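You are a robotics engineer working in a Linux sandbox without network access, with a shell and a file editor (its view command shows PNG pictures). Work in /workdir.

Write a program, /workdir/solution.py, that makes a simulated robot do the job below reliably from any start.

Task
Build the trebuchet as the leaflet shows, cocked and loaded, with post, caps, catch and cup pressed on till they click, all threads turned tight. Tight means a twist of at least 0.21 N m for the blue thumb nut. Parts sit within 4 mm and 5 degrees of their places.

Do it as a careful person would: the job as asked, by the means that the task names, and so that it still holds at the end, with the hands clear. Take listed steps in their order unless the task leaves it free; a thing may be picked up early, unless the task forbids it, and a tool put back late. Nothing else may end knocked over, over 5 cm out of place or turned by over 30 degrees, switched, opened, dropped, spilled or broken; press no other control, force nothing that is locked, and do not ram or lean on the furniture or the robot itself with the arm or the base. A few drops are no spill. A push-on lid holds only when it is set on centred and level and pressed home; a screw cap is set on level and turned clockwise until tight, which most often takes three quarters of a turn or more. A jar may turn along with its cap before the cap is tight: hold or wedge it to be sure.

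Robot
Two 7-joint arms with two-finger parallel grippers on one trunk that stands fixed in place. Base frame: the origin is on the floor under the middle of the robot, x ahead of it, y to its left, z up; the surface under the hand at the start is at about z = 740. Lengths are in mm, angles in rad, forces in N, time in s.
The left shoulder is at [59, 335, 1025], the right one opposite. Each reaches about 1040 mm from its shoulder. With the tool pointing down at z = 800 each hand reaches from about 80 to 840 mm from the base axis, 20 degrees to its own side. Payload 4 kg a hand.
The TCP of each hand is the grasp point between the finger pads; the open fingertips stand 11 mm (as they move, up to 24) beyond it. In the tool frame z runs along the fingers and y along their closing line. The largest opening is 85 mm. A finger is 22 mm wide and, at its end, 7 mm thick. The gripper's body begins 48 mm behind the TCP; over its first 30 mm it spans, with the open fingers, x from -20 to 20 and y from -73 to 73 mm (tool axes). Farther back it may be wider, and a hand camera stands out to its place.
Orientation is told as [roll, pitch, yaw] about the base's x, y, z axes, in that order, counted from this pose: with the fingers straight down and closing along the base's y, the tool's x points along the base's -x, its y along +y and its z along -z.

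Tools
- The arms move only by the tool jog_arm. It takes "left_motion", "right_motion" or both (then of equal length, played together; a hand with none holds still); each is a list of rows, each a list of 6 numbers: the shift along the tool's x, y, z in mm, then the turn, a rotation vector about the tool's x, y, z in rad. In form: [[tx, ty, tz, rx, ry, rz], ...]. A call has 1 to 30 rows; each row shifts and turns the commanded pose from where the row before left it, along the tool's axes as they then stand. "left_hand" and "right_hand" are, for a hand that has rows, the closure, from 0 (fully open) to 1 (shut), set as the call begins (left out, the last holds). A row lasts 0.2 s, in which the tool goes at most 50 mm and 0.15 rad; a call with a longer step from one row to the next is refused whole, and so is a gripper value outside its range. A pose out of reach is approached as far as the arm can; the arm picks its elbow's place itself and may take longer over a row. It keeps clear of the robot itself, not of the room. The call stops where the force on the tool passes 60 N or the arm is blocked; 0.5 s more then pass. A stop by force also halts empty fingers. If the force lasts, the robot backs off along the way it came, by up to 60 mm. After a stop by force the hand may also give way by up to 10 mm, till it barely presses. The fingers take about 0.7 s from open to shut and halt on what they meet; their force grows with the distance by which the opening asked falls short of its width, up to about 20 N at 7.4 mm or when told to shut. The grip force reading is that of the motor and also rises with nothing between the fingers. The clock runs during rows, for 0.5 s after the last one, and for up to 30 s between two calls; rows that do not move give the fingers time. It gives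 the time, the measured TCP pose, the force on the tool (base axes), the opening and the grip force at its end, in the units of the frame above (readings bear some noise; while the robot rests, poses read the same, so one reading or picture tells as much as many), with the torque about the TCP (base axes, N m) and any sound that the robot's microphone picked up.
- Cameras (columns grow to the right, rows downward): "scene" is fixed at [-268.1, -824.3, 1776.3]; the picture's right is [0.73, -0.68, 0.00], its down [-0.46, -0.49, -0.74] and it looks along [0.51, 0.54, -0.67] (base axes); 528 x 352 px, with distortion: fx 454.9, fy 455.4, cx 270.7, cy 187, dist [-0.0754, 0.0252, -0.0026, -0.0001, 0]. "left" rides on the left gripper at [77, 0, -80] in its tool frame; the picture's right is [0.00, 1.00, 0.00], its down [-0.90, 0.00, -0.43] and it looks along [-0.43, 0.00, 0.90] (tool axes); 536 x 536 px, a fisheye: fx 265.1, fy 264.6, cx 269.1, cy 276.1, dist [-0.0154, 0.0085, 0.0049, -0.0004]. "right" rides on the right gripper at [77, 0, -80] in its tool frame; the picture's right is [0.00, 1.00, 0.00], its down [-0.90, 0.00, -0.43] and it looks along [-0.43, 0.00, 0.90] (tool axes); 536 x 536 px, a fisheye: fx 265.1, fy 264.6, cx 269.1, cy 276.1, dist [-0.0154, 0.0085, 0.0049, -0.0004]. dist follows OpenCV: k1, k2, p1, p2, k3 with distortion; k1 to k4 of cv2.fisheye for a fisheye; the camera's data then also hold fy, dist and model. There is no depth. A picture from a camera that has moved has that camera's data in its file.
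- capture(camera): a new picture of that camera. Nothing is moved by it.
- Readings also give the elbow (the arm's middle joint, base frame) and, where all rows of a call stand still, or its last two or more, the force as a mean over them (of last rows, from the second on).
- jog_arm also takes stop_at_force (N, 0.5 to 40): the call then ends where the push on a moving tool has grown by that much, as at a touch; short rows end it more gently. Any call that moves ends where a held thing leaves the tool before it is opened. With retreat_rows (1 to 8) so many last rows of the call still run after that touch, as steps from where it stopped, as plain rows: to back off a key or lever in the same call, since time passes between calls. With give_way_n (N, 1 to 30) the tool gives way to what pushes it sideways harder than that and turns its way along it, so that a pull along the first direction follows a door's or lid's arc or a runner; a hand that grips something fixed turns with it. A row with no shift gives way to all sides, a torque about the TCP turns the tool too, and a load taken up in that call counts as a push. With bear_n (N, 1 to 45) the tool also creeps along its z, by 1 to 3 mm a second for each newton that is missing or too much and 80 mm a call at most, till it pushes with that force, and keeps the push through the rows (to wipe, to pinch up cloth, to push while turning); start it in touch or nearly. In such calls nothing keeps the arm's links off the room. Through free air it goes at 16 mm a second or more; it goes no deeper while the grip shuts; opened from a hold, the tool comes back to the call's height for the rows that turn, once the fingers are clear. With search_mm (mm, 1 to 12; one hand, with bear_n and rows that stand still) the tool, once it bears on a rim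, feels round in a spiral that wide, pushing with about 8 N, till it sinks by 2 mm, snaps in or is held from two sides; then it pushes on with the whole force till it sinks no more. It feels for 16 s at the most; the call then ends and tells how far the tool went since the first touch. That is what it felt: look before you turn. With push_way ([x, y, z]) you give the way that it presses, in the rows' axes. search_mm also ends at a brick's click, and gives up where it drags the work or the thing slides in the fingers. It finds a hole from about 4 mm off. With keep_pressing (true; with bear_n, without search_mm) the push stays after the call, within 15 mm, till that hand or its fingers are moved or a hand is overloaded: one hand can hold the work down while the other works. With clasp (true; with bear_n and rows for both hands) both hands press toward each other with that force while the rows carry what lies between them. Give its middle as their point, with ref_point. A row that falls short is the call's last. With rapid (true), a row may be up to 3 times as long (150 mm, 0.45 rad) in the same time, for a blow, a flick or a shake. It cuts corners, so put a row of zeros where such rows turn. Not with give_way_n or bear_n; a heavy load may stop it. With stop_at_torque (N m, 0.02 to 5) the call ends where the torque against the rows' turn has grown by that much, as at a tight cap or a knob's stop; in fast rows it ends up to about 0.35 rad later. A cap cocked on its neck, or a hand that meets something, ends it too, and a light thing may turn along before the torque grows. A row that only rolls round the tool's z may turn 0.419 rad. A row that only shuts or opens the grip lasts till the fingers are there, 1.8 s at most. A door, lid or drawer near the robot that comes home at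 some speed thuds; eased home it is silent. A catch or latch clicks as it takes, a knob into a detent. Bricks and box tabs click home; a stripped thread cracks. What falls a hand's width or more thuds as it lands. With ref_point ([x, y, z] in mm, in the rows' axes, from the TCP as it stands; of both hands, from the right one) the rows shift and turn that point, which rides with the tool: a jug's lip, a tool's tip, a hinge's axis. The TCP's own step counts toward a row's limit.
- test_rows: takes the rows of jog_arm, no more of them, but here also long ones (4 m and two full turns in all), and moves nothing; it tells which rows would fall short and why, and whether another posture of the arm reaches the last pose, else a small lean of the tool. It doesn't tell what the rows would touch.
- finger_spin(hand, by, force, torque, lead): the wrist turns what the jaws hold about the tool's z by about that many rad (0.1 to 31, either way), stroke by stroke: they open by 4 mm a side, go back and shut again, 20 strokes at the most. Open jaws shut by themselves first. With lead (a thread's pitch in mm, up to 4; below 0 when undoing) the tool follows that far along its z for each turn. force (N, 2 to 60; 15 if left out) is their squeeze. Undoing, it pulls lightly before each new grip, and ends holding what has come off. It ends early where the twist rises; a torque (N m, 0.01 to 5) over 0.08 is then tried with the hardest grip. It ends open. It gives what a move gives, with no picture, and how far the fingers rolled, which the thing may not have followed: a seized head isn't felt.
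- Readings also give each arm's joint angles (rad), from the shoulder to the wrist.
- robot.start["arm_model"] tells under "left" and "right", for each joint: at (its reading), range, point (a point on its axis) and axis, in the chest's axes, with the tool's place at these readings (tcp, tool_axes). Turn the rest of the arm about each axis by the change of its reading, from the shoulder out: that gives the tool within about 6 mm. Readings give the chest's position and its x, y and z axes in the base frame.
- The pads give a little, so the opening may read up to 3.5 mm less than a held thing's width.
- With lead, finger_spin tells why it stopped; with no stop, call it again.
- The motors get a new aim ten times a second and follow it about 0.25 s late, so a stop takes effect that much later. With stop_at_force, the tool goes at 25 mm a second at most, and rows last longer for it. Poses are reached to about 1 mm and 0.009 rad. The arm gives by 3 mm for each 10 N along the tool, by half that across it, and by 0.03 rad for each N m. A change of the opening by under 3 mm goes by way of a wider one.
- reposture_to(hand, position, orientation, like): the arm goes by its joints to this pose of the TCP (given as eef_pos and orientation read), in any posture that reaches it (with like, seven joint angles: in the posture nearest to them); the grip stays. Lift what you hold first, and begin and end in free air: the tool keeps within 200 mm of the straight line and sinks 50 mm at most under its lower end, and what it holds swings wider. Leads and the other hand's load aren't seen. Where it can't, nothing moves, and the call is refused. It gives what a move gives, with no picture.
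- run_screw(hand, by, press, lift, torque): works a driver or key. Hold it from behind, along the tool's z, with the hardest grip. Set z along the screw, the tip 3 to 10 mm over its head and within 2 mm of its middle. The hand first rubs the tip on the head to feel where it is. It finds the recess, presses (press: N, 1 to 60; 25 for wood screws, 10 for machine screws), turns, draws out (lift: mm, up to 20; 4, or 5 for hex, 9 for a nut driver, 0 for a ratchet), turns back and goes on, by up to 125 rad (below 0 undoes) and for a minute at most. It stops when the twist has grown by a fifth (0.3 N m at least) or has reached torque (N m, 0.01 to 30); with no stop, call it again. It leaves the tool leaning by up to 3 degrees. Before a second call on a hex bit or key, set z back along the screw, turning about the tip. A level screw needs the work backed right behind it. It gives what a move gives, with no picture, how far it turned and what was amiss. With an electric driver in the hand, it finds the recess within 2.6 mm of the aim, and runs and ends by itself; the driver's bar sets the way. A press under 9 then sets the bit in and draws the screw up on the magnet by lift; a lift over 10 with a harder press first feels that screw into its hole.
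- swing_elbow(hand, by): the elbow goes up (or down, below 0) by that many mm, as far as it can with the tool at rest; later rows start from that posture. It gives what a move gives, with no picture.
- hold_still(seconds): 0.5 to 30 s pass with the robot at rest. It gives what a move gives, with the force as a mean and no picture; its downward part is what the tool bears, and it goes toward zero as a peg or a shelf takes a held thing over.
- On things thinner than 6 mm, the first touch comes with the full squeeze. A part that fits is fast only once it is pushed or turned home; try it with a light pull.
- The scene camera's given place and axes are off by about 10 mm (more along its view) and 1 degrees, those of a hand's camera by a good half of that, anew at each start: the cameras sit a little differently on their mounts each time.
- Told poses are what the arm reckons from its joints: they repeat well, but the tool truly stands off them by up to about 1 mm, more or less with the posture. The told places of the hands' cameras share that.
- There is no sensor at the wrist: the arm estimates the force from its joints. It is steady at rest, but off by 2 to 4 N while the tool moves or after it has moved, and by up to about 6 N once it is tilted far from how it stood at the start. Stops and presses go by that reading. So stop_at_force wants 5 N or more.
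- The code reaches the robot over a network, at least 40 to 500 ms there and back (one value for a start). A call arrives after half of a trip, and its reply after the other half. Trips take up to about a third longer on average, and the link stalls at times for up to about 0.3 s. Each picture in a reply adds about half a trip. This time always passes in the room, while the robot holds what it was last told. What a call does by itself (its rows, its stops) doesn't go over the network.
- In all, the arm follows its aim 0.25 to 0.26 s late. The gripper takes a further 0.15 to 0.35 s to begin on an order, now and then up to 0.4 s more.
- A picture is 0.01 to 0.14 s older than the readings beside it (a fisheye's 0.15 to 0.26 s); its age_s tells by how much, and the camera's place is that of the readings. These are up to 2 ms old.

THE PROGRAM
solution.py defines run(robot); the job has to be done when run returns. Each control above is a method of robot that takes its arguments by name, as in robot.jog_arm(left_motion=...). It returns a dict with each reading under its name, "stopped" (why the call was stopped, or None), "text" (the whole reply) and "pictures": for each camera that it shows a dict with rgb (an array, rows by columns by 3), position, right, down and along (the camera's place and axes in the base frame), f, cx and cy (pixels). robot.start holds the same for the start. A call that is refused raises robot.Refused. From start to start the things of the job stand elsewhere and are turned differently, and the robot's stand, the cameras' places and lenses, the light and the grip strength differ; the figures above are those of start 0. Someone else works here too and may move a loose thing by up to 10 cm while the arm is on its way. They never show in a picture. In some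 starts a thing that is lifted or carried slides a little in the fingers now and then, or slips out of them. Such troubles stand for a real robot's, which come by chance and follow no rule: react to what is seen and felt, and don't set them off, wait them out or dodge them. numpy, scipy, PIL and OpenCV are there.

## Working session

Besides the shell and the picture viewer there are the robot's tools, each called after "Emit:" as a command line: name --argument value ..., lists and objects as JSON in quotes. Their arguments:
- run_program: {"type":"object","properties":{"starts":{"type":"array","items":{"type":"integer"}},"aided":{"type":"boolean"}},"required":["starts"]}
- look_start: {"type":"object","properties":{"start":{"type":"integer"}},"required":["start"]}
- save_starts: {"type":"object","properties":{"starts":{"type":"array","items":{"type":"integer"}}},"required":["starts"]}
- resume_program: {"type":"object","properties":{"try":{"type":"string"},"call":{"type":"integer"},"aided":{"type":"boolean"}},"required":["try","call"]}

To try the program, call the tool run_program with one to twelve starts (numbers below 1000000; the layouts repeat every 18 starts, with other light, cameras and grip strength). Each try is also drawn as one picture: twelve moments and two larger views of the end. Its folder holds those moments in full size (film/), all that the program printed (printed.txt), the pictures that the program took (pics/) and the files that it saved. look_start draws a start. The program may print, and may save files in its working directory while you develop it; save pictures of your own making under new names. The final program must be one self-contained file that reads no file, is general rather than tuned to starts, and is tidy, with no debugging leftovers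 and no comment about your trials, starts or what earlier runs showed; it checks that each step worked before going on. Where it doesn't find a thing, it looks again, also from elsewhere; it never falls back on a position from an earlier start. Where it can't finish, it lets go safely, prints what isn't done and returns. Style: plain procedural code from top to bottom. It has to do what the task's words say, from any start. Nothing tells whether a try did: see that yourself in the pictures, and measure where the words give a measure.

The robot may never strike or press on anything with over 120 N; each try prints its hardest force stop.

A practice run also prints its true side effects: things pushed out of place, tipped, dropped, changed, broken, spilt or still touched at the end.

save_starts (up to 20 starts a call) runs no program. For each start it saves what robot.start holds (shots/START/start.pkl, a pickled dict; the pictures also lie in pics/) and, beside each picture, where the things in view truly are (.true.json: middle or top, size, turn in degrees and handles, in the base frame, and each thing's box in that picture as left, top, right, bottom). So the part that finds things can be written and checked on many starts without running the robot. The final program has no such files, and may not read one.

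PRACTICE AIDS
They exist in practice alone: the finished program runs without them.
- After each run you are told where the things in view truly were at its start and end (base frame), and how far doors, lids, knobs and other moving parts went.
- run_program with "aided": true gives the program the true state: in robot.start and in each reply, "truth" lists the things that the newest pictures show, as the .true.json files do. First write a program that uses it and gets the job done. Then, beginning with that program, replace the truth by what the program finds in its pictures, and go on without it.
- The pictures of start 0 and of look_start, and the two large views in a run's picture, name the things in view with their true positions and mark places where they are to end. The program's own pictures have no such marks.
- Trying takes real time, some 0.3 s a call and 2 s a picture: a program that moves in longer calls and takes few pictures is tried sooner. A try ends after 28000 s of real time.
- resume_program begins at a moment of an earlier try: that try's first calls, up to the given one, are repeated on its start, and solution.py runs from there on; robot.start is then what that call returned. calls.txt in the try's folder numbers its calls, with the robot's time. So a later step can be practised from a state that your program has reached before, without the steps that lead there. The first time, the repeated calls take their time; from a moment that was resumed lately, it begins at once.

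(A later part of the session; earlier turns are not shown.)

```bash
cd /workdir; cat dev/p5_move.py dev/p6_plan.py
```

```text
# ---------------------------------------------------------------- reach and room
SIDE = dict(left=1, right=-1)
UP = np.array([0, 0, 1.0])
MARGINS = (0, 2, 4, 8, 12, 18)
CORNER = np.array([100.0, -900.0])


def posture(hand, T):
    """For tool poses: the wrist's distance from the shoulder, its bearing, how far it bends and how far it is wound."""
    z, s = T[..., :3, 2], SIDE[hand]
    arm = T[..., :3, 3] - 309.5 * z - (59, 335 * s, 1025)
    far, way = length(arm), unit(arm)
    along = ((421 ** 2 - 314 ** 2 + far ** 2) / (2 * far))[..., None]
    forearm = unit(arm - way * along - unit(UP - way * way[..., 2:]) * np.sqrt(np.maximum(421 ** 2 - along ** 2, 0)))
    hinge = np.cross(forearm, z) + 0.5 * unit(np.cross(UP, way))
    winding = s * np.arctan2(-(hinge * T[..., :3, 0]).sum(-1), (hinge * T[..., :3, 1]).sum(-1))
    bend = np.arccos(np.clip((forearm * z).sum(-1), -1, 1))
    return far, np.arctan2(arm[..., 1], arm[..., 0]), bend, (winding + 0.4) % (2 * np.pi) - 0.4


def strain(hand, T):
    """A cost for tool poses near the arm's limits; infinite beyond them."""
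    far, _, bend, winding = posture(hand, T)
    able = (far < 718) & (far > 243) & (bend < 1.92) & (winding > 0.05) & (winding < 5.4)
    return np.where(able, np.maximum(far - 690, 0) / 40 + np.maximum(np.abs(winding - 2.7) - 2.2, 0), np.inf)


def upright(p, yaw, lean=(0, 0, 0)):
    return frame(turn(lean) @ rz(yaw) @ DOWN, p)


def lean_and_yaw(hand, T):
    """A tool pose's lean as a rotation vector, and its yaw, counted on as the wrist winds."""
    lean = unit(np.cross(-UP, T[:3, 2])) * np.arccos(np.clip(-T[2, 2], -1, 1))
    level = turn(-lean) @ T[:3, :3] @ DOWN
    _, bearing, _, winding = posture(hand, T)
    near = bearing + SIDE[hand] * winding
    return lean, near + wrap(np.arctan2(level[1, 0], level[0, 0]) - near)


def in_reach(hand, p, yaw):
    """A tool pose at p that leans outward just enough to be reached."""
    axis = unit(np.cross(np.array(p) - (59, 335 * SIDE[hand], 0), UP))
    for lean in np.arange(0, 0.8, 0.05):
        T = upright(p, yaw, lean * axis)
        if posture(hand, T)[0] < 700:
            break
    return T


def hand_solids(opening):
    return finger_solids(opening) + [slab(12, 20, -121, -85, -44), slab(18, 14, -116, -85, 80),
                                     slab(23, 48, -172, -140, 57), drum(39, -180, -104), drum(50, -350, -180)]


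@cache
def hand_cloud(closed, opened):
    """Points on the hand with its fingers between two openings. The last column tells the sparse ones."""
    pads = [s for w in (closed + 3, opened) for i, s in enumerate(finger_solids(w)[:10]) if i % 5 < 2]
    pads += [box((-11, s * (closed / 2 + 1.5), tip_reach(closed) - 1), (11, s * (opened / 2 + 7.5), tip_reach(closed)))
             for s in (-1, 1)]
    rest = [s for i, s in enumerate(hand_solids(opened)) if i >= 10 or i % 5 >= 2]
    fine, sparse = solid_points(pads, 5.0), solid_points(rest[:-1], 9.0)
    sparse = np.vstack([sparse[depth_in(sparse + (0, 0, 3), rest) < 0], solid_points(rest[-1:], 25.0)])
    return np.vstack([np.c_[fine, np.zeros(len(fine))], np.c_[sparse, np.ones(len(sparse))]])


def terrain(job, without=None):
    """Maps of the height of all known things, in cells of 2 mm, widened by each of the margins in turn.

    What stands to the left and right of the work area is not known, so it counts as tall."""
    heights, sides = np.zeros((550, 900), np.float32), []
    for t in others_than(job, None):
        pts = apply(t['T'], SHAPES[t['kind']]['skin'])
        sides += [pts[:, 1].min(), pts[:, 1].max()]
        if t is not without:
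            np.maximum.at(heights, cells_at(pts), (pts[:, 2] - TABLE).astype(np.float32))
    if len(sides) > 20:
        y = CORNER[1] + 2 * np.arange(900)
        heights[175:, (y < min(sides) - 125) | (y > max(sides) + 125)] = 200
    maps = [cv2.dilate(heights, cv2.getStructuringElement(cv2.MORPH_ELLIPSE, (r + 1, r + 1))) for r in MARGINS]
    return np.array([TABLE + 0.9 + m + 0.2 * r * (m > 0) for m, r in zip(maps, MARGINS)])


def cells_at(pts):
    i, j = ((pts[:, :2] - CORNER) / 2 + 0.5).astype(int).T
    return np.clip(i, 0, 549), np.clip(j, 0, 899)


def headroom(land, cloud, T):
    """For each margin, how far the cloud could sink from the tool pose T; below 0 it would collide."""
    pts = apply(T, cloud[:, :3])
    level = np.minimum(np.arange(len(MARGINS))[:, None] + cloud[:, 3].astype(int), len(MARGINS) - 1)
    return (pts[:, 2] - 3 * cloud[:, 3] - land[(level,) + cells_at(pts)]).min(1)


# ---------------------------------------------------------------- moving
def command(job, name, **args):
    job['reply'] = getattr(job['robot'], name)(**args)
    job['heard'] += str(job['reply'].get('heard') or '')
    return job['reply']


def tool(job, hand):
    reply = job['reply']
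    return frame(Rotation.from_euler('xyz', reply[hand + '_orientation']).as_matrix() @ DOWN, reply[hand + '_eef_pos'])


def opening(job, hand):
    return job['reply'][hand + '_opening']


def play(job, hand, poses, **options):
    """Sends the tool through these poses, one to a row. False if it was stopped."""
    for first in range(0, len(poses), 30):
        chunk = [job['aim'][hand]] + list(poses[first:first + 30])
        steps = [inv(A) @ B for A, B in zip(chunk[:-1], chunk[1:])]
        rows = [np.r_[S[:3, 3], rotvec(S[:3, :3])].tolist() for S in steps]
        stopped = command(job, 'jog_arm', **{hand + '_motion': rows}, **options)['stopped']
        job['aim'][hand] = tool(job, hand) if stopped or 'bear_n' in options else chunk[-1]
        if stopped:
            return False
    return True


def between(hand, A, B):
    """The straight way from A to B as a function of the share gone, and its length and turn."""
    (lean0, yaw0), (lean1, yaw1) = lean_and_yaw(hand, A), lean_and_yaw(hand, B)

    def way(t):
        return upright(A[:3, 3] + t * (B[:3, 3] - A[:3, 3]), yaw0 + t * (yaw1 - yaw0), lean0 + t * (lean1 - lean0))

    return way, length(B[:3, 3] - A[:3, 3]), abs(yaw1 - yaw0) + length(lean1 - lean0)


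def straight(hand, A, B, step):
    way, far, turned = between(hand, A, B)
    count = int(max(far / step, turned / 0.12)) + 1
    return [way((i + 1) / count) for i in range(count)]


def move(job, hand, T, step, **options):
    return play(job, hand, straight(hand, job['aim'][hand], T, step), **options)


def rise(job, hand, by, step=25.0):
    return move(job, hand, shift(z=by) @ job['aim'][hand], step)


def set_opening(job, hand, width):
    return play(job, hand, [job['aim'][hand]], **{hand + '_hand': float(np.clip(1 - width / 85.2, 0, 1))})


def travel(job, hand, T, above=0.0, part=None, width=None):
    """Takes the tool over all known things to T, or as near above T as it stays that far clear of them.

    A held part is carried low, so that it does not fall far. Empty fingers go to the width on the way."""
    slack = inv(job['aim'][hand]) @ tool(job, hand)
    if length(slack[:3, 3]) > 2 or length(rotvec(slack[:3, :3])) > 0.015:
        job['aim'][hand] = tool(job, hand)
    A, now, land = job['aim'][hand], opening(job, hand), terrain(job, part)
    cloud = hand_cloud(*sorted([round(now), round(width or now)]))
    if part:
        skin = SHAPES[part['kind']]['skin']
        skin = apply(inv(part['grip']), skin[::len(skin) // 700 + 1])
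        cloud = np.vstack([cloud, np.c_[skin, np.zeros(len(skin))]])
    T = shift(z=max(0, above - headroom(land, cloud, T)[2])) @ T
    way, far, turned = between(hand, A, T)
    t = np.linspace(0, 1, int(max(far / 6, turned / 0.05)) + 2)
    z = np.array([P[2, 3] - headroom(land, cloud, P)[-1] for P in map(way, t)]) + (26 if part else 35)
    z = np.maximum(z, np.interp(t, (0, 1), (A[2, 3], T[2, 3])) if not part else min(A[2, 3], T[2, 3]))
    z[0], z[-1] = max(z[0], A[2, 3]), max(z[-1], T[2, 3])
    z = np.minimum(np.maximum.accumulate(z), np.maximum.accumulate(z[::-1])[::-1])
    apart = np.abs(t[:, None] - t) * (length((T - A)[:2, 3]) + 100 * turned)
    z = (z - 1.5 * np.maximum(apart - 10, 0)).max(1)
    step = 24.0 if part else 42.0
    rows = np.r_[0, np.cumsum(np.maximum(np.hypot(length((T - A)[:2, 3]) * t[1], np.diff(z)) / step, turned * t[1] / 0.12))]
    poses = [way(s) for s in np.interp(np.linspace(0, rows[-1], int(rows[-1]) + 2), rows, t)]
    for P, height in zip(poses, np.interp(np.linspace(0, rows[-1], len(poses)), rows, z)):
        P[2, 3] = height
    if poses[0][2, 3] > A[2, 3] + 1:
        poses = straight(hand, A, poses[0], step / 2) + poses
    if poses[-1][2, 3] > T[2, 3] + 1:
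        poses += poses[-1:] + straight(hand, poses[-1], T, step / 2)
    if width is not None and abs(width - now) > 3:
        clear = next(i for i, P in enumerate(poses) if P[2, 3] >= z[0] - 1.01) + 1
        return (play(job, hand, poses[:clear] if clear > 1 else [])
                and play(job, hand, poses[clear - 1:], **{hand + '_hand': float(np.clip(1 - width / 85.2, 0, 1))}))
    return play(job, hand, poses)


def park(job, hand):
    """Takes a hand up and aside. A shoulder that is turned over backward, and so soon meets its limit, is righted there."""
    T = upright((330, 450 * SIDE[hand], 1060), 0.7 * SIDE[hand])
    if length((tool(job, hand) - T)[:3, 3]) > 20 and travel(job, hand, T, width=85):
        reply = job['reply']
        if reply[hand + '_joint angles'][1] < -0.2 or abs(reply[hand + '_joint angles'][0]) > 2.1:
            with suppress(job['robot'].Refused):
                command(job, 'reposture_to', hand=hand, position=reply[hand + '_eef_pos'],
                        orientation=reply[hand + '_orientation'], like=[-0.4, 0.1, 0, 1.8, 0, 1.3, 2.8])
            job['aim'][hand] = tool(job, hand)


def take_turn(job, hand):
    park(job, 'left' if hand == 'right' else 'right')


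def look(job, hand):
    """A picture from the hand's camera, once the arm is at rest."""
    command(job, 'hold_still', seconds=0.5)
    picture = job['robot'].capture(camera=hand)['pictures'][hand]
    return dict(make_view(picture, tool(job, hand), opening(job, hand), job['mount'][hand]), table=job['table'].get(hand))


# ---------------------------------------------------------------- choosing a grip
# For each kind, where the pads may take it: the closing direction, a point between the pads, and the width there.
X, Y, Z = np.eye(3)
PINCHES = dict(
    block=[(X, (0, 0, 15), 30), (Y, (0, 0, 15), 50)],
    tower=[(X, (0, 0, 139), 27.8)],
    tie=[(Y, (x, 0, 4.6), 14) for x in (0, -24, 24)] + [(Z, (0, 0, 4.6), 9.2)],
    post=[(X, (0, 0, 127), 16), (Y, (0, 0, 143), 31), (Y, (0, 0, 100), 16)],
    arm=[(Y, (-20, 0, 4.6), 16.2), (-Y, (-20, 0, 4.6), 16.2)],
    catch=[(X, (0, 0, 22), 5.6), (X, (0, 0, 7.4), 22.6), (Y, (0, 0, 7.4), 37.5)],
    cap=[(Y, (0, 0, 7.4), 14.5), (X, (0, 0, 7.4), 34.5), (Z, (0, 0, 7.4), 14.8)],
    disc=[(Y, (0, 0, 4.5), 39.5)],
    nut=[(Y, (0, 0, 7), 29.5)],
    cup=[(Y, (0, 0, 20), 48.6)],
    ball=[(Y, (0, 0, 26), 51.5)])
CROWDING = (np.inf, 15, 1.6, 0.6, 0.2, 0.05, 0)
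TO_TAKE, TO_LEAVE = 12, 8
# Far from the shoulder the fingers may come in a little askew; the part then rolls into line as they shut.
ASKEW = np.array([0, -0.09, 0.09, -0.18, 0.18])
ROLLS = np.array([shift(z=15) @ frame(rx(a)) @ shift(z=-15) for a in ASKEW])


@cache
def grips(kind):
    """Tool poses in a thing's axes that hold it, their widths, and a cost that grows as the pads touch less of it."""
    found, seen = [], []
    for y, point, width in PINCHES[kind]:
        for angle in np.arange(24) * np.pi / 12:
            z = turn(y * angle) @ (X if y[2] else -Z)
            axes = frame(np.c_[np.cross(y, z), y, z], point)
            if any(np.abs(ALIKE[kind] @ axes - other).max((1, 2)).min() < 0.2 for other in seen):
                continue
            seen.append(axes)
            skin = apply(inv(axes), SHAPES[kind]['skin'])
            face = skin[np.abs(skin[:, 1] - width / 2) < 1.2]
            for across in (0, -6, 6):
                for past in (14, 11, 8, 5.5, 4, 2.7, 1.3, 0, -1.5):
                    touch = np.sum((np.abs(face[:, 0] - across) < 11) & (np.abs(face[:, 2] - past + 19) < 18.5))
                    if touch > 12 and (past > 5 or kind != 'ball'):
                        cost = 0.03 * (abs(across) + abs(point[0])) - 1.5 * np.log(touch) - 0.05 * past
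                        T = axes @ shift(across, 0, past - tip_reach(width))
                        end_on = kind == 'post' and length((T @ MOUNT)[:2, 3]) < 40
                        found.append((T, width, cost + 1.5 * end_on))
    poses, widths, costs = map(np.array, zip(*found))
    return poses, widths, costs - costs.min()


@cache
def hand_fits(kind, number):
    poses, widths, _ = grips(kind)
    skin = apply(inv(poses[number]), SHAPES[kind]['skin'][::3])
    return depth_in(skin[skin[:, 2] < 30], hand_solids(widths[number] + 1)).max(initial=-1) < 0


def awkwardness(job, hand, poses):
    """A cost for tool poses that lean, strain the arm, or are like one that went wrong before."""
    lean, higher = np.arccos(np.clip(-poses[..., 2, 2], -1, 1)), shift(z=70) @ poses
    cost = np.maximum(strain(hand, poses), strain(hand, higher)) + 2 * lean ** 2
    for T in job['failed'][hand]:
        cost += 1.5 * (np.abs((poses - T)[..., :3, :] * (80, 80, 80, 1)).max((-1, -2)) < 30)
    tips = poses[..., 2, 3] - 11 * np.abs(poses[..., 2, 0]) + 11 * poses[..., 2, 2]
    return np.where((lean < 0.87) & (tips > TABLE) & (poses[..., 1, 3] * SIDE[hand] > -260), cost, np.inf)


def roomiest(land, cloud, poses, costs, limit):
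    """The cost and number of the cheapest tool pose, counting how near the hand comes to other things."""
    best = (limit, None)
    for i in np.argsort(costs):
        if costs[i] >= best[0]:
            break
        clear = np.sum(headroom(land, cloud, poses[i]) >= 0)
        if poses[i][2, 2] > -0.99 and clear > 1:
            clear = min(clear, np.sum(headroom(land, cloud, poses[i] @ shift(z=-30)) >= 0))
        if costs[i] + CROWDING[clear] < best[0]:
            best = (costs[i] + CROWDING[clear], i)
    return best


def transfer(job, land, kind, start, goal, limit=12.0):
    """The cheapest way, under the limit, for one hand to take a thing at the start and leave it at the goal."""
    poses, widths, costs = grips(kind)
    starts, goals, best = start @ ALIKE[kind], goal @ ALIKE[kind], dict(cost=limit, hand=None)
    rolls = ROLLS[:1] if len(starts) > 20 else ROLLS
    for hand in SIDE:
        leaves = goals @ poses[:, None]
        leave_costs = awkwardness(job, hand, leaves)
        takes = starts @ poses[:, None]
        able = np.isfinite(leave_costs).any(1) & (takes[..., 2, 2] < -0.5).any(1)
        takes = (takes[:, :, None] @ rolls).reshape(len(poses), -1, 4, 4)
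        take_costs = np.full(takes.shape[:2], np.inf)
        take_costs[able] = awkwardness(job, hand, takes[able]) + np.tile(14 * np.abs(ASKEW[:len(rolls)]), len(starts))
        least = costs + take_costs.min(1) + leave_costs.min(1)
        for k in np.argsort(least):
            if least[k] >= best['cost']:
                break
            w, spare = widths[k], best['cost'] - costs[k]
            leave, j = roomiest(land, hand_cloud(w, w + TO_LEAVE), leaves[k], leave_costs[k], spare - take_costs[k].min())
            if j is None or not hand_fits(kind, k):
                continue
            take, i = roomiest(land, hand_cloud(w, w + TO_TAKE), takes[k], take_costs[k], spare - leave)
            if i is not None:
                best = dict(cost=costs[k] + take + leave, hand=hand, width=w, grip=poses[k], goal=goals[j],
                            start=starts[i // len(rolls)], reach=poses[k] @ rolls[i % len(rolls)])
    return best


def free_spots(job, land, part, goal):
    """A few clear places on the table among the parts, handy for both hands."""
    spots = grid(np.arange(300, 700, 12.0), np.arange(-400, 400, 12.0), [TABLE]).reshape(-1, 3)
    spots = spots[[cv2.pointPolygonTest(job['hull'], (x, y), False) > 0 for x, y, _ in spots]]
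    room = 2 * cv2.distanceTransform((land[0] < TABLE + 2).astype(np.uint8), cv2.DIST_L2, 3)[cells_at(spots)]
    tall = 2 * cv2.distanceTransform((land[0] < TABLE + 70).astype(np.uint8), cv2.DIST_L2, 3)[cells_at(spots)]
    far = np.max([length(spots + 340 * UP - (59, 335 * s, 1025)) for s in SIDE.values()], 0)
    cost = (np.maximum(far - 660, 0) + 4 * np.maximum(SHAPES[part['kind']]['radius'] + 35 - room, 0)
            + np.maximum(110 - tall, 0) + 0.1 * length(spots - (part['T'] + goal)[:3, 3] / 2))
    chosen = []
    for _ in range(3):
        chosen.append(spots[cost.argmin()])
        cost[length(spots - chosen[-1]) < 70] = np.inf
    return chosen


def tilt(kind, T):
    return np.arccos(np.clip((T @ ALIKE[kind])[:, 2, 2].max(), -1, 1))


def plan_for(job, part, goal):
    """The next move for a part: straight to its goal, or first to a free spot where it can be taken better."""
    kind, land = part['kind'], terrain(job, part)
    best = dict(transfer(job, land, kind, part['T'], goal), final=True)
    if best['cost'] < 3:
        return best
    if best['hand'] is None:
        best['cost'] = 30.0
    skin, tried = SHAPES[kind]['skin'][::7], []
    for spot in free_spots(job, land, part, goal):
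        for R in [np.eye(3)] + LOOKS[kind][1]:
            for yaw in np.arange(8) * np.pi / 4:
                T = frame(rz(yaw), spot) @ lying(kind, R)
                if (tilt(kind, T) > tilt(kind, part['T']) + 0.3 or land[(3,) + cells_at(apply(T, skin))].max() > TABLE + 2
                        or any(length(apply(U, SHAPES[kind]['middle']) - apply(T, SHAPES[kind]['middle'])) < 1
                               and turn_between(kind, T, U) < 0.1 for U in tried)):
                    continue
                tried.append(T)
                extra = 2.5 + 0.5 * part['detours'] + tilt(kind, T)
                onward = transfer(job, land, kind, T, goal, min(12.0, best['cost'] - extra))
                if onward['hand'] is None and tilt(kind, T) > tilt(kind, part['T']) - 0.5:
                    continue
                extra += onward['cost']
                first = transfer(job, land, kind, part['T'], T, min(12.0, best['cost'] - extra))
                if first['hand']:
                    best = dict(first, cost=first['cost'] + extra, final=False)
    return best if best['hand'] else dict(transfer(job, land, kind, part['T'], goal, 45.0), final=True)
```

```bash
cd /workdir; cat dev/p7_job.py; cat dev/hooks.py; cat tools/mk.sh
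```

```text
# ---------------------------------------------------------------- looking round
# Stations for the camera: x and y from the base (y toward the hand's own side), z, and the hand's yaw in degrees.
OUTLOOKS = [(-60, 370, 1010, 30), (-70, 110, 990, 0), (-40, 90, 985, 90), (30, 340, 1020, 130), (-70, 150, 1000, 180)]
CLOSE_UPS = [(-20, 30, 830, 180), (20, 30, 830, 0)]
STOCK = ('base leaflet rack tower tower post arm rest ball cup catch cap cap tie tie nut block block disc disc disc '
         'ring').split()
WORK_AREA = (330, 580)
GOOD = 0.3


def first(job, kind):
    return next(t for t in job['things'] if t['kind'] == kind)


def unbuilt(job):
    return [t for t in job['things'] if not any(t is part for part in job['built'])]


def tour(job, hand, centre, stations):
    take_turn(job, hand)
    views, s = [], SIDE[hand]
    for x, y, z, yaw in stations:
        travel(job, hand, in_reach(hand, (centre[0] + x, centre[1] + s * y, z), s * np.radians(yaw)), above=20, width=85)
        views.append(look(job, hand))
    return views


def look_everywhere(job):
    return [view for hand in SIDE for view in tour(job, hand, first(job, 'base')['T'][:2, 3], OUTLOOKS)]


def look_round(job, hand, centre, z):
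    """Three views of a place from different sides, with the tool at that height."""
    for either in SIDE:
        rise(job, either, max(0, z - job['aim'][either][2, 3]))
    take_turn(job, hand)
    views, bearing = [], np.arctan2(centre[1] - 335 * SIDE[hand], centre[0] - 59)
    for winding in (0.7, 2.7, 4.7)[::1 if posture(hand, job['aim'][hand])[3] < 2.7 else -1]:
        travel(job, hand, in_reach(hand, (centre[0], centre[1], z), bearing + SIDE[hand] * winding), above=40, width=85)
        views.append(look(job, hand))
    return views


def search_table(job, thing, views):
    """Seeks a thing all over the work area, first where and how it is likeliest to be."""
    kind, centre, near = thing['kind'], first(job, 'base')['T'][:2, 3], dict(tower='rack', rest='arm').get(thing['kind'])
    near = first(job, near)['T'] if near else None
    T, quality = None, 0.0
    if kind == 'leaflet':
        T, quality = find(job, thing, views, centre + (300, 0), (120, 200))
    elif kind == 'tower' and near is not None:
        seeds = [near @ frame(rx(lean), (0, y, 10)) for y in (-35, 35) for lean in np.arange(-3, 4) * 0.05]
        T, quality = judge(job, thing, views, seeds, LEANING)
    elif kind == 'rest' and near is not None:
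        T, quality = find(job, thing, views, near[:2, 3], (110, 110))
    for tumbled in (False, True)[:1 + (kind in PINCHES)]:
        if quality < GOOD + 0.1 * tumbled and kind != 'rest':
            T, quality = max((T, quality), find(job, thing, views, centre, WORK_AREA, tumbled), key=merit)
    thing['T'] = T if quality > GOOD - 0.1 * (kind not in PINCHES) else None


def seek(job, thing, centre):
    """Looks for a thing that is not where it was: round the centre, then over the whole table."""
    thing['T'] = None
    views = look_round(job, 'left' if centre[1] > 0 else 'right', centre, 950)
    T, quality = find(job, thing, views, centre, (150, 150), tumbled=True)
    if quality > GOOD + 0.1:
        thing['T'] = T
    else:
        search_table(job, thing, views + look_everywhere(job))


def spot_base(job, views, centre):
    """Learns how the table's colour looks to each camera, and gives the base's rough pose, or None."""
    for hand in SIDE:
        job['table'][hand] = table_colour(views[hand])
        for view in views[hand]:
            view['table'] = job['table'][hand]
    T, quality = find(job, first(job, 'base'), views['left'] + views['right'], centre, (220, 300))
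    return T if quality > 0.08 else None


def learn_mount(job, hand, views, seeds, least):
    """Learns from its views of the base how a hand's camera sits. Gives the edges' support, or 0 if under the least."""
    support, mount, T = max([calibrate(views, T) for T in seeds], key=lambda found: found[0])
    if support < least:
        return 0.0
    job['mount'][hand], first(job, 'base')['T'] = mount, T
    for view in views:
        view['cam'] = view['tool'] @ mount
    return support


def survey(job):
    """Finds the base, the cameras' places and all other things. It begins anew if the views of the base disagree."""
    base, centre, pictures = first(job, 'base'), np.array([550.0, 0]), job['robot'].start['pictures']
    T = spot_base(job, {hand: [make_view(pictures[hand], tool(job, hand), opening(job, hand), MOUNT)] for hand in SIDE}, centre)
    park(job, 'left')
    for _ in range(4):
        centre = centre if T is None else T[:2, 3]
        views = {hand: tour(job, hand, centre, OUTLOOKS) for hand in SIDE}
        for thing in job['things']:
            thing['T'] = None
        T = spot_base(job, views, centre)
        support = {hand: T is not None and learn_mount(job, hand, views[hand], [T, T @ frame(HALF)], 0.45) for hand in SIDE}
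        if not all(support.values()):
            continue
        for thing in job['things'][1:]:
            search_table(job, thing, views['left'] + views['right'])
        job['hull'] = cv2.convexHull(np.array([middle(t)[:2] for t in others_than(job, None)], np.float32))
        if all(learn_mount(job, hand, views[hand] + tour(job, hand, base['T'][:2, 3], CLOSE_UPS), [base['T']],
                           support[hand] - 0.1) for hand in ('right', 'left')):
            return True
    return False


def base_in_view(job, view, T=None):
    """Whether the view shows the base at T or where it was. If so its pose is renewed, with all that is built on it."""
    base, form = first(job, 'base'), SHAPES['base']
    T = base['T'] if T is None else T
    blockers = solids_of([t for t in unbuilt(job) if t is not base and t['T'] is not None])
    blockers += placed(solids_of(job['built']), T @ inv(base['T']))
    T = fit([view], form, T, (3, 3, 0.3, 5e-4, 5e-4, 0.02), blockers)[0]
    if min(sharpness(view, form, T, blockers, T[:3, i]) for i in (0, 1)) < 0.48:
        return False
    change = frame(rz(np.arctan2(T[1, 0], T[0, 0])), (T[0, 3], T[1, 3], TABLE)) @ inv(base['T'])
    for thing in [base] + job['built']:
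        thing['T'] = change @ thing['T']
    return True


def seek_base(job, hand):
    """Finds the base anew, in case it has been moved."""
    base = first(job, 'base')
    views = look_round(job, hand, base['T'][:2, 3], max([900] + [middle(part)[2] + 130 for part in job['built']]))
    T, _ = find(dict(job, things=unbuilt(job)), base, views, base['T'][:2, 3], (140, 140))
    if T is not None:
        T = T if T[:2, 0] @ base['T'][:2, 0] > 0 else T @ frame(HALF)
        any(base_in_view(job, view, T) for view in views)


# ---------------------------------------------------------------- taking a part
BACK = shift(z=-60)


def aimed(job, hand, T):
    """What to ask for so that the tool, which stands a little off its aim, comes to T."""
    now, aim = tool(job, hand), job['aim'][hand]
    return frame(aim[:3, :3] @ now[:3, :3].T @ T[:3, :3], T[:3, 3] + (aim - now)[:3, 3])


def arrived(job, hand):
    miss = inv(job['aim'][hand]) @ tool(job, hand)
    return length(miss[:3, 3]) < 5 and length(rotvec(miss[:3, :3])) < 0.04


def holds(job, hand, width):
    return abs(opening(job, hand) - width + 0.5) < min(4.0, 0.45 * width)


def let_go(job, hand, width):
    set_opening(job, hand, width)
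    move(job, hand, job['aim'][hand] @ shift(z=-15), 5)
    move(job, hand, job['aim'][hand] @ shift(z=-45), 15)
    job['held'] = None


def back_off(job, hand, tried):
    """Withdraws from a tool pose that didn't work, and notes it."""
    job['failed'][hand].append(tried)
    job['aim'][hand] = tool(job, hand)
    move(job, hand, job['aim'][hand] @ shift(z=-40), 12)
    return False


def take(job, part, plan):
    """Takes a part up as planned. False if it is not in the hand, and has to be planned for anew."""
    hand, grip, width, kind = plan['hand'], plan['reach'], plan['width'], part['kind']
    sigma = LEANING if kind in ('tower', 'arm') or 0.03 < tilt(kind, part['T']) < 1.5 else FLAT
    part['T'] = plan['start']
    take_turn(job, hand)
    if not (travel(job, hand, part['T'] @ grip @ BACK, above=8, width=width + TO_TAKE) and arrived(job, hand)):
        return back_off(job, hand, part['T'] @ grip)
    views = [look(job, hand)]
    T, quality = judge(job, part, views, [part['T']], sigma)
    if quality < 0.45:
        T, quality = max((T, quality + 0.05), find(job, part, views, middle(part), (110, 110)), key=merit)
    if quality < GOOD + 0.05:
        job['failed'][hand].append(part['T'] @ grip)
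        seek(job, part, middle(part))
        return False
    change, part['T'] = inv(part['T'] @ grip) @ T @ grip, T
    if length(change[:3, 3]) > 6 or length(rotvec(change[:3, :3])) > 0.12:
        return False

    target = aimed(job, hand, part['T'] @ grip)
    move(job, hand, target @ BACK, 12)
    move(job, hand, target, 5, stop_at_force=8)
    if length((tool(job, hand) - part['T'] @ grip)[:3, 3]) > 3.5:
        return back_off(job, hand, part['T'] @ grip)
    views.append(look(job, hand))
    blockers = solids_of(others_than(job, part))
    T, _ = fit(views, SHAPES[kind], part['T'], sigma, blockers, (4, 2.5, 1.5, 1.5))
    if likeness(views[1:], kind, T, blockers, fit(views[1:], SHAPES[kind], T, sigma, blockers, (1.5,))[1]) < 0.2:
        return back_off(job, hand, part['T'] @ grip)
    part['T'] = T
    if abs((inv(tool(job, hand)) @ T @ grip)[1, 3]) > 1.2:
        move(job, hand, aimed(job, hand, T @ grip), 2, stop_at_force=8)
    set_opening(job, hand, 0)
    command(job, 'hold_still', seconds=0.5)

    off, closing = inv(grip) @ inv(T) @ tool(job, hand), tool(job, hand)[:3, 1]
    part['grip'] = plan['grip'] @ frame(ry(rotvec(off[:3, :3])[1]), off[:3, 3] * (1, 0, 1))
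    job['held'] = plan
    if holds(job, hand, width):
        move(job, hand, shift(*20 * unit(UP - closing * closing[2])) @ job['aim'][hand], 2.5)
    if not holds(job, hand, width):
        job['failed'][hand].append(T @ grip)
        let_go(job, hand, width + TO_TAKE)
    return job['held'] is not None


def see_in_hand(job, part, view):
    """The grip on a held part as it is now; the part may have slid down or swung between the pads."""
    form, here = SHAPES[part['kind']], view['tool']
    down, axes, T = -unit(UP - here[:3, 1] * here[2, 1]), here @ shift(z=15), here @ inv(part['grip'])
    blockers = solids_of(others_than(job, part))

    def attempt(T):
        return fit([view], form, T, (0.3, 0.6, 0.5, 0.02, 0.006, 0.02), blockers, (4, 2.5, 1.5, 1.5), axes)

    slides = np.arange(-2, 25, 0.5)
    scores = [sharpness(view, form, shift(*d * down) @ T, blockers, down) - 0.005 * d for d in slides]
    T, support = attempt(shift(*slides[np.argmax(scores)] * down) @ T)
    for _ in range(8):
        near = [frame(R(s * a / form['radius'])) for s in (-1, 1) for R, a in ((ry, 2), (ry, 5), (rx, 2))]
        near += [shift(s * 2) for s in (-1, 1)] + [shift(z=s * 2) for s in (-1, 1)]
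        better = max([attempt(axes @ D @ inv(axes) @ T) for D in near], key=merit)
        if better[1] < support + (0.03 if support < 0.55 else 0.12):
            break
        T, support = better
    part['T'] = T
    return inv(T) @ here


# ---------------------------------------------------------------- putting a part in its place
# The leaflet's steps: the part, its place on the base, and the number of the step whose part it sits on.
STEPS = [
    ('block', shift(146.3, 0, 15.2), None), ('block', shift(-146.3, 0, 15.2), None),
    ('tower', shift(-50, 35, 15.2), None), ('tower', shift(-50, -35, 15.2), None),
    ('tie', frame(rz(np.pi / 2), (-101.2, 0, 45)), None), ('tie', frame(rz(np.pi / 2), (1.2, 0, 45)), None),
    ('post', shift(95, 0, 15.2), None),
    ('arm', shift(15, 0, 160.3), None),
    ('catch', shift(95, 0, 160), 6), ('cap', shift(-50, 35, 165), 2), ('cap', shift(-50, -35, 165), 3),
    ('disc', shift(-115, 0, 172.7), 7), ('disc', shift(-115, 0, 181.7), 7), ('disc', shift(-115, 0, 190.7), 7),
    ('nut', shift(-115, 0, 207.2), 7),
    ('cup', shift(150.3, 0, 169.3), 7),
    ('ball', shift(150.3, 0, 188), 15)]
CLICKS = ('post', 'catch', 'cap', 'cup')
NUT_HOME = ('nut', shift(-115, 0, 199.8), 7)


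def seat_in_view(job, view, step):
    """Where a step's part belongs, going by the base and by what it sits on as this view shows that."""
    _, place, on = step
    base = first(job, 'base')['T']
    seat = base @ place
    if on is None:
        return seat
    under, start = job['built'][on], base @ STEPS[on][1]
    form = SHAPES[under['kind']]
    near = length(apply(start, form['pts']) - seat[:3, 3]) < 50
    form = dict(form, pts=form['pts'][near], tan=form['tan'][near],
                rods=[rod for rod in form['rods'] if length(apply(start, rod[0]) - seat[:3, 3]) < 50])
    T, support = fit([view], form, start, (1.5, 1.5, 0.02, 1e-4, 1e-4, 1e-4), solids_of(others_than(job, under)),
                     (4, 2.5, 1.5, 1.5))
    return shift(*(T - start)[:3, 3]) @ seat if support > 0.3 else seat


def line_up(job, part, plan, step, height):
    """Brings the held part to that height right over its goal. Gives the tool's pose with the part at the goal.

    Gives None if the part is lost or hangs too crooked, or if the base is not where it was."""
    hand = plan['hand']
    alike = step and inv(first(job, 'base')['T'] @ step[1]) @ plan['goal']
    for _ in range(3):
        view = look(job, hand)
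        if not holds(job, hand, plan['width']):
            return None
        grip = see_in_hand(job, part, view)
        if step:
            if not base_in_view(job, view) or length(rotvec((inv(grip) @ plan['grip'])[:3, :3])) > 0.3:
                return None
            plan['goal'] = seat_in_view(job, view, step) @ alike
        target = aimed(job, hand, plan['goal'] @ grip)
        way = (shift(z=height) @ target - job['aim'][hand])[:3, 3]
        move(job, hand, shift(z=height + max(0, -way[2] - 25)) @ target, 8)
        if length(way[:2]) < 5 and way[2] > -40:
            break
    return plan['goal'] @ grip


def press(job, hand, force, **options):
    job['aim'][hand] = tool(job, hand)
    play(job, hand, [job['aim'][hand]] * 4, bear_n=force, push_way=(-job['aim'][hand][2, :3]).tolist(), **options)


def press_in(job, hand, seated, rim, clicks, feel_round):
    """Presses a part that has touched down on toward the tool pose seated, and gives the height that is left.

    From the height rim upward the part has not entered its place; it is then not pressed hard."""
    def high():
        return (tool(job, hand) - seated)[2, 3]

    def home():
        return 'snap' in job['heard'] if clicks else high() < 1.5

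    if not home():
        press(job, hand, 8)
    if feel_round and not home() and high() > rim:
        press(job, hand, 8, search_mm=3)
    if clicks and not home():
        press(job, hand, 13)
    if clicks and not home() and high() < rim:
        press(job, hand, 17)
    return high()


def put(job, part, plan, step=None):
< truncated lines 330-343 >
...       return False
        high = press_in(job, hand, seated, max(2.5, entry - 3 - slid), step and part['kind'] in CLICKS, step and tries > 0)
        if 'snap' in job['heard'] or high < 2.5 or high + slid < (entry - 3) / (1 if tries else 3):
            part['T'] = shift(z=max(high, 0)) @ plan['goal']
            let_go(job, hand, width + TO_LEAVE)
            return True
        rise(job, hand, max(entry + 16 - high, 6), 4)
    return False


def set_down(job):
    """Lowers what a hand still holds till it touches something, and lets it go there."""
    if job['held']:
        hand, width = job['held']['hand'], job['held']['width']
        if holds(job, hand, width):
            move(job, hand, shift(z=TABLE - job['aim'][hand][2, 3]) @ job['aim'][hand], 5, stop_at_force=6)
        let_go(job, hand, width + TO_LEAVE)


def push_home(job, hand, part):
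    """Presses a part down with the shut fingertips till it clicks."""
    top = apply(part['T'], (0, 0, np.ptp(SHAPES[part['kind']]['skin'][:, 2])))
    travel(job, hand, in_reach(hand, top + 6 * UP, lean_and_yaw(hand, job['aim'][hand])[1]) @ shift(z=-tip_reach(0)), width=0)
    for force in (10, 20, 30):
        if 'snap' not in job['heard']:
            press(job, hand, force)
    rise(job, hand, 60, 12)


def perches(kind, seat):
    """Poses in which a part may have stuck on the way into its seat: too high, or aslant."""
    skin = SHAPES[kind]['skin']
    slants = [seat @ frame(R(a)) for R in (rx, ry) for a in (-0.25, -0.12, 0.12, 0.25)]
    return ([shift(z=z) @ seat for z in (0, 5, 10, 17)]
            + [shift(z=apply(seat, skin)[:, 2].min() - apply(T, skin)[:, 2].min()) @ T for T in slants])


def is_seated(job, hand, part, step, felt):
    """Looks whether a part that has been let go sits in its place; unless it was felt to, also from another side.

    If it doesn't, its pose is what the views show, or None."""
    kind, views = part['kind'], [look(job, hand)]
    base_in_view(job, views[0])
    seat = max(seat_in_view(job, views[0], step) @ ALIKE[kind], key=lambda T: np.trace(T[:3, :3].T @ part['T'][:3, :3]))

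    def in_place(T):
        off = middle(dict(part, T=T)) - middle(dict(part, T=seat))
        return off[2] < 2.5 and length(off[:2]) < 4

    T, quality = judge(job, part, views, [seat], SEATED)
    if not (felt and quality > GOOD and in_place(T)):
        winding, yaw = posture(hand, job['aim'][hand])[3], lean_and_yaw(hand, job['aim'][hand])[1]
        yaw += SIDE[hand] * np.sign(2.7 - winding) * 1.4
        travel(job, hand, in_reach(hand, seat[:3, 3] + SHAPES[kind]['middle'] + 60 * UP, yaw), above=20, width=85)
        views.append(look(job, hand))
        T, quality = judge(job, part, views, [seat], SEATED)
        T, quality = max((T, quality + 0.05), judge(job, part, views, [part['T']] + perches(kind, seat), FREE), key=merit)
        if quality < GOOD + 0.12 * (not felt) or not in_place(T):
            part['T'] = T if quality > GOOD + 0.05 else None
            return False
    part['T'] = first(job, 'base')['T'] @ step[1]
    return True


def tighten(job, nut):
    """Turns the nut down the stud till it is tight. The twist pushes the arm aside, so the fingers then centre it."""
    width = PINCHES['nut'][0][2]
    hand = min(SIDE, key=lambda h: posture(h, upright(nut['T'][:3, 3] + 20 * UP, 0))[0])
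    take_turn(job, hand)
    for _ in range(3):
        base = first(job, 'base')['T']
        target = min([upright(nut['T'][:3, 3] + (tip_reach(width) + 2.5) * UP, np.arctan2(base[1, 0], base[0, 0]) + yaw)
                      for yaw in (0, np.pi)], key=lambda T: abs(posture(hand, T)[3] - 2.7))
        travel(job, hand, target @ shift(z=-35), above=8, width=width + TO_TAKE)
        if not base_in_view(job, look(job, hand)):
            seek_base(job, hand)
            continue
        target[:2, 3] = (first(job, 'base')['T'] @ NUT_HOME[1])[:2, 3]
        move(job, hand, aimed(job, hand, target), 5, stop_at_force=8)
        turned, rises = 0.0, 0
        while rises < 2 and turned < 60:
            reply = command(job, 'finger_spin', hand=hand, by=3.0 if rises else 20.0, force=60 if rises else 20, lead=1.25,
                            torque=0.29 if rises else 0.25)
            turned += reply['fingers rolled'] + 0.3
            rises = rises + 1 if 'rose' in str(reply['stopped']) else 0
        job['aim'][hand] = tool(job, hand)
        sunk = shift(z=(job['aim'][hand] - target)[2, 3])
        nut['T'] = sunk @ nut['T']
        move(job, hand, sunk @ target, 5)
        move(job, hand, aimed(job, hand, sunk @ target), 5)
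        set_opening(job, hand, 0)
        let_go(job, hand, width + TO_TAKE)
        if is_seated(job, hand, nut, NUT_HOME, 30 < turned < 45) and rises == 2:
            return True
        if nut['T'] is None:
            break
    return False


# ---------------------------------------------------------------- the job
def next_move(job, step):
    """The loose part that is easiest to bring to the step's place and the plan for it, or twice None."""
    loose = [t for t in unbuilt(job) if t['kind'] == step[0]]
    if all(t['T'] is None for t in loose):
        search_table(job, loose[0], look_everywhere(job))
    plans = [(t, plan_for(job, t, first(job, 'base')['T'] @ step[1])) for t in loose if t['T'] is not None]
    return min(plans, key=lambda pair: pair[1]['cost'], default=(None, None))


def mount_part(job, part, plan, step):
    """Brings the held part to where the plan says, or else back. True if it then sits in the step's place."""
    hand, start, clicks = plan['hand'], part['T'], part['kind'] in CLICKS
    down = put(job, part, plan, step if plan['final'] else None)
    if not down and holds(job, hand, plan['width']):
        job['failed'][hand].append(plan['goal'] @ plan['grip'])
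        if put(job, part, dict(plan, goal=start)):
            seek_base(job, hand)
            return False
    if down and not plan['final']:
        part['detours'] += 1
        return False
    centre = tool(job, hand)[:3, 3]
    set_down(job)
    if plan['final'] and length((centre - plan['goal'][:3, 3])[:2]) < 60:
        part['T'] = part['T'] if down else plan['goal']
        seated = is_seated(job, hand, part, step, down and (part['T'] - plan['goal'])[2, 3] < 3.5)
        if clicks and 'snap' not in job['heard'] and part['T'] is not None and (down or seated):
            push_home(job, hand, part)
            seated = is_seated(job, hand, part, step, 'snap' in job['heard'])
        if seated or part['T'] is not None:
            return seated
    seek(job, part, centre)
    return False


def build(job, step):
    """Does one step of the leaflet. False if it can't be done."""
    misses = 0
    for _ in range(14):
        part, plan = next_move(job, step)
        if part is None:
            return False
        if plan['hand'] and take(job, part, plan):
            if mount_part(job, part, plan, step):
                job['built'].append(part)
                return part['kind'] != 'nut' or tighten(job, part)
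            continue
        misses += 1
        if part['T'] is not None and (misses % 3 == 0 or not plan['hand']):
            seek(job, part, middle(part))
    return False


def run(robot):
    job = dict(robot=robot, reply=robot.start, heard='', held=None, built=[], table={}, mount=dict(left=MOUNT, right=MOUNT),
               failed=dict(left=[], right=[]), things=[dict(kind=kind, T=None, detours=0) for kind in STOCK])
    job['aim'] = {hand: tool(job, hand) for hand in SIDE}
    done = 0
    try:
        if survey(job):
            while done < len(STEPS) and build(job, STEPS[done]):
                done += 1
    except robot.Refused as refusal:
        print('The robot refused a call:', refusal)
    with suppress(robot.Refused):
        set_down(job)
        for hand in SIDE:
            park(job, hand)
    print('Not done: ' + ', '.join(step[0] for step in STEPS[done:]) if done < len(STEPS) else 'The trebuchet is built.')


# ---- development hooks
import pickle, time, traceback, sys, copy
np.set_printoptions(precision=1, suppress=True, linewidth=200)
_N = dict(look=0, call=0, truth=[], job=None, t0=time.time())
_LOG = open('log.txt', 'w')
_KIND = {'ballast block': ('block', 15), 'tower frame': ('tower', 80), 'cross tie': ('tie', 4.5), 'throwing arm': ('arm', 27), 'counterweight disc': ('disc', 4.5), 'contest ball': ('ball', 26), 'bearing cap': ('cap', 7.4), 'catch post': ('post', 77.3), 'arm catch': ('catch', 14.3), 'blue thumb nut': ('nut', 7), 'throwing cup': ('cup', 14), 'trebuchet base': ('base', 19.4)}
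def _p(T): return 'None' if T is None else f"{T[:3, 3]} y{np.degrees(np.arctan2(T[1, 0], T[0, 0])):.0f} t{np.degrees(np.arccos(np.clip(abs(T[2, 2]), -1, 1))):.1f}"
def _log(*a):
    j = _N['job']; print(f"[{j['reply']['clock']:.0f}s c{_N['call']} v{_N['look']}]", *a, file=_LOG); _LOG.flush()
def _err(kind, T):
    if T is None: return ''
    c = apply(T, SHAPES[kind]['middle']); tr = [t for t in _N['truth'] if _KIND.get(t['name'], ('',))[0] == kind]
    if not tr: return ''
    t = min(tr, key=lambda t: length(t['centre'] - c)); return f"err{c - t['centre']}" + (f" tilt{t['tilt']}" if t['tilt'] else '')
def _state(job):
    return dict(things=[{k: v for k, v in t.items()} for t in job['things']], built=[next(i for i, t in enumerate(job['things']) if t is b) for b in job['built']],
                **{k: job.get(k) for k in ('mount', 'table', 'hull', 'failed', 'aim')})
def _wrap(name):
    def deco(f):
        g = globals()[name]; globals()[name] = lambda *a, **k: f(g, *a, **k)
    return deco
@_wrap('command')
def _(g, job, name, **args):
    _N['job'] = job; r = g(job, name, **args); _N['call'] += 1
    s = r['stopped'] or ''
    if r.get('heard') or s and 'changed by as much' not in s or name in ('finger_spin', 'reposture_to') or 'fell short' in r['text'] or 'search_mm' in args:
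        x = [l for l in r['text'].split('\n') if l and not l.startswith(('left_', 'right_', 'chest', 'clock', 'left joints', 'right joints'))]
        _log('   >', name, {k: v for k, v in args.items() if 'motion' not in k and k != 'push_way'}, ' | '.join(x)[:260])
    return r
def look(job, hand):
    command(job, 'hold_still', seconds=0.5); r = job['robot'].capture(camera=hand); _N['call'] += 1; _N['look'] += 1; _N['truth'] = r.get('truth', [])
    pickle.dump(dict(pic=r['pictures'][hand], hand=hand, truth=_N['truth'], state=_state(job), call=_N['call'], r={k: v for k, v in job['reply'].items() if k not in ('pictures', 'truth', 'text')}), open(f"v{_N['look']:03d}.pkl", 'wb'))
    for t in _N['truth']:
        seen = _N.setdefault('seen', {}).setdefault(t['name'], []); c = np.array(t['centre'])
        if not any(length(c - s) < 4 for s in seen):
            if seen and not job.get('busy') == t['name'] and c[2] < 900 and length(c - tool(job, hand)[:3, 3]) > 110 and not any(length(c - middle(b)) < 20 for b in job['built']): _log('TRUTH', t['name'], c, t['yaw'], t['tilt'])
            seen.append(c)
    view = make_view(r['pictures'][hand], tool(job, hand), opening(job, hand), job['mount'][hand]); view['table'] = job['table'].get(hand)
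    return view
@_wrap('learn_mount')
def _(g, job, hand, views, seeds, least):
    q = g(job, hand, views, seeds, least); m = job['mount'][hand]
    _log('cal', hand, len(views), round(q, 2), 'REVIEW' * (not q), m[:3, 3] - MOUNT[:3, 3], np.degrees(rotvec(m[:3, :3] @ MOUNT[:3, :3].T)), _p(first(job, 'base')['T']))
    return q
@_wrap('judge')
def _(g, job, thing, views, seeds, sigma):
    _N['job'] = job; T, q = g(job, thing, views, seeds, sigma); _log('  judge', thing['kind'], len(views), len(seeds), f'q{q:.2f}', _p(T), _err(thing['kind'], T) if len(views) < 4 else ''); return T, q
@_wrap('take')
def _(g, job, part, plan):
    P = plan['start'] @ plan['reach']; job['busy'] = {v[0]: k for k, v in _KIND.items()}[part['kind']]
    _log('TAKE', part['kind'], plan['hand'], f"cost{plan['cost']:.1f} w{plan['width']} tips{apply(plan['grip'], (0, 0, tip_reach(plan['width'])))}", _p(P), '' if plan['final'] else 'RELAY ' + _p(plan['goal']))
    ok = g(job, part, plan); _log('  taken' if ok else '  NOT TAKEN', opening(job, plan['hand']), (inv(plan['grip']) @ part['grip'])[:3, 3] if ok else ''); return ok
@_wrap('see_in_hand')
def _(g, job, part, view):
    was = part['grip']; n = g(job, part, view); s = fit([view], SHAPES[part['kind']], part['T'], (.01, .01, .01, 1e-4, 1e-4, 1e-4), solids_of(others_than(job, part)), (1.5,))[1]
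    _log('  inhand', f's{s:.2f}', apply(inv(n), was[:3, 3]), np.degrees(rotvec(inv(n)[:3, :3] @ was[:3, :3])), _err(part['kind'], part['T'])); return n
@_wrap('seat_in_view')
def _(g, job, view, step):
    T = g(job, view, step); d = (inv(first(job, 'base')['T'] @ step[1]) @ T)[:3, 3]
    if length(d) > 1.5: _log('  seat', d)
    return T
@_wrap('base_in_view')
def _(g, job, view, T=None):
    B = first(job, 'base')['T']; ok = g(job, view, T); d = (first(job, 'base')['T'] - B)[:2, 3]
    if not ok or length(d) > 1.5: _log('  base', d if ok else 'NOFIT', _err('base', first(job, 'base')['T']))
    return ok
@_wrap('aimed')
def _(g, job, hand, T):
    _N['want'] = T; return g(job, hand, T)
@_wrap('move')
def _(g, job, hand, T, step, **o):
    ok = g(job, hand, T, step, **o); W = _N.get('want', T)
    if 'stop_at_force' in o: _log('  down', 'free' if ok else 'TOUCH', (tool(job, hand) - W)[:3, 3], f'r{np.degrees(length(rotvec(tool(job, hand)[:3, :3] @ W[:3, :3].T))):.1f} F', np.array(job['reply'][hand + '_force']))
    return ok
@_wrap('press')
def _(g, job, hand, force, **o):
    A = tool(job, hand); g(job, hand, force, **o); _log('  press', force, o, (tool(job, hand) - A)[:3, 3], 'F', np.array(job['reply'][hand + '_force']))
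for _name in ('put', 'is_seated', 'tighten', 'seek', 'back_off', 'seek_base', 'push_home'):
    @_wrap(_name)
    def _(g, *a, _name=_name):
        r = g(*a)
        if _name != 'search_table' and (r is not True and r is not np.True_ or _name != 'put'): _log(_name.upper(), r)
        return r
@_wrap('run')
def _(g, robot):
    for h in robot.start.get('pictures', {}).keys() & SIDE.keys(): pickle.dump(dict(pic=robot.start['pictures'][h], hand=h, truth=robot.start.get('truth'), r={k: v for k, v in robot.start.items() if k not in ('pictures', 'truth', 'text')}), open(h[0] + 's.pkl', 'wb'))
    for t in robot.start.get('truth') or []: _N.setdefault('seen', {}).setdefault(t['name'], []).append(np.array(t['centre']))
    try: g(robot)
    except Exception: print(traceback.format_exc()); _log(traceback.format_exc())
    _log('real built', len(_N['job']['built']))
    print('real', round(time.time() - _N['t0']), 'cpu', round(time.process_time()), 'sim', _N['job']['reply']['clock'], 'looks', _N['look'])
#!/bin/bash
cd /workdir; cat dev/p[1-9]_*.py > solution.py
for f in "$@"; do cat dev/$f.py >> solution.py; done
python3 -m pyflakes solution.py 2>/dev/null; python3 -c "import ast;ast.parse(open('/workdir/solution.py').read())"; wc -l solution.py
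```

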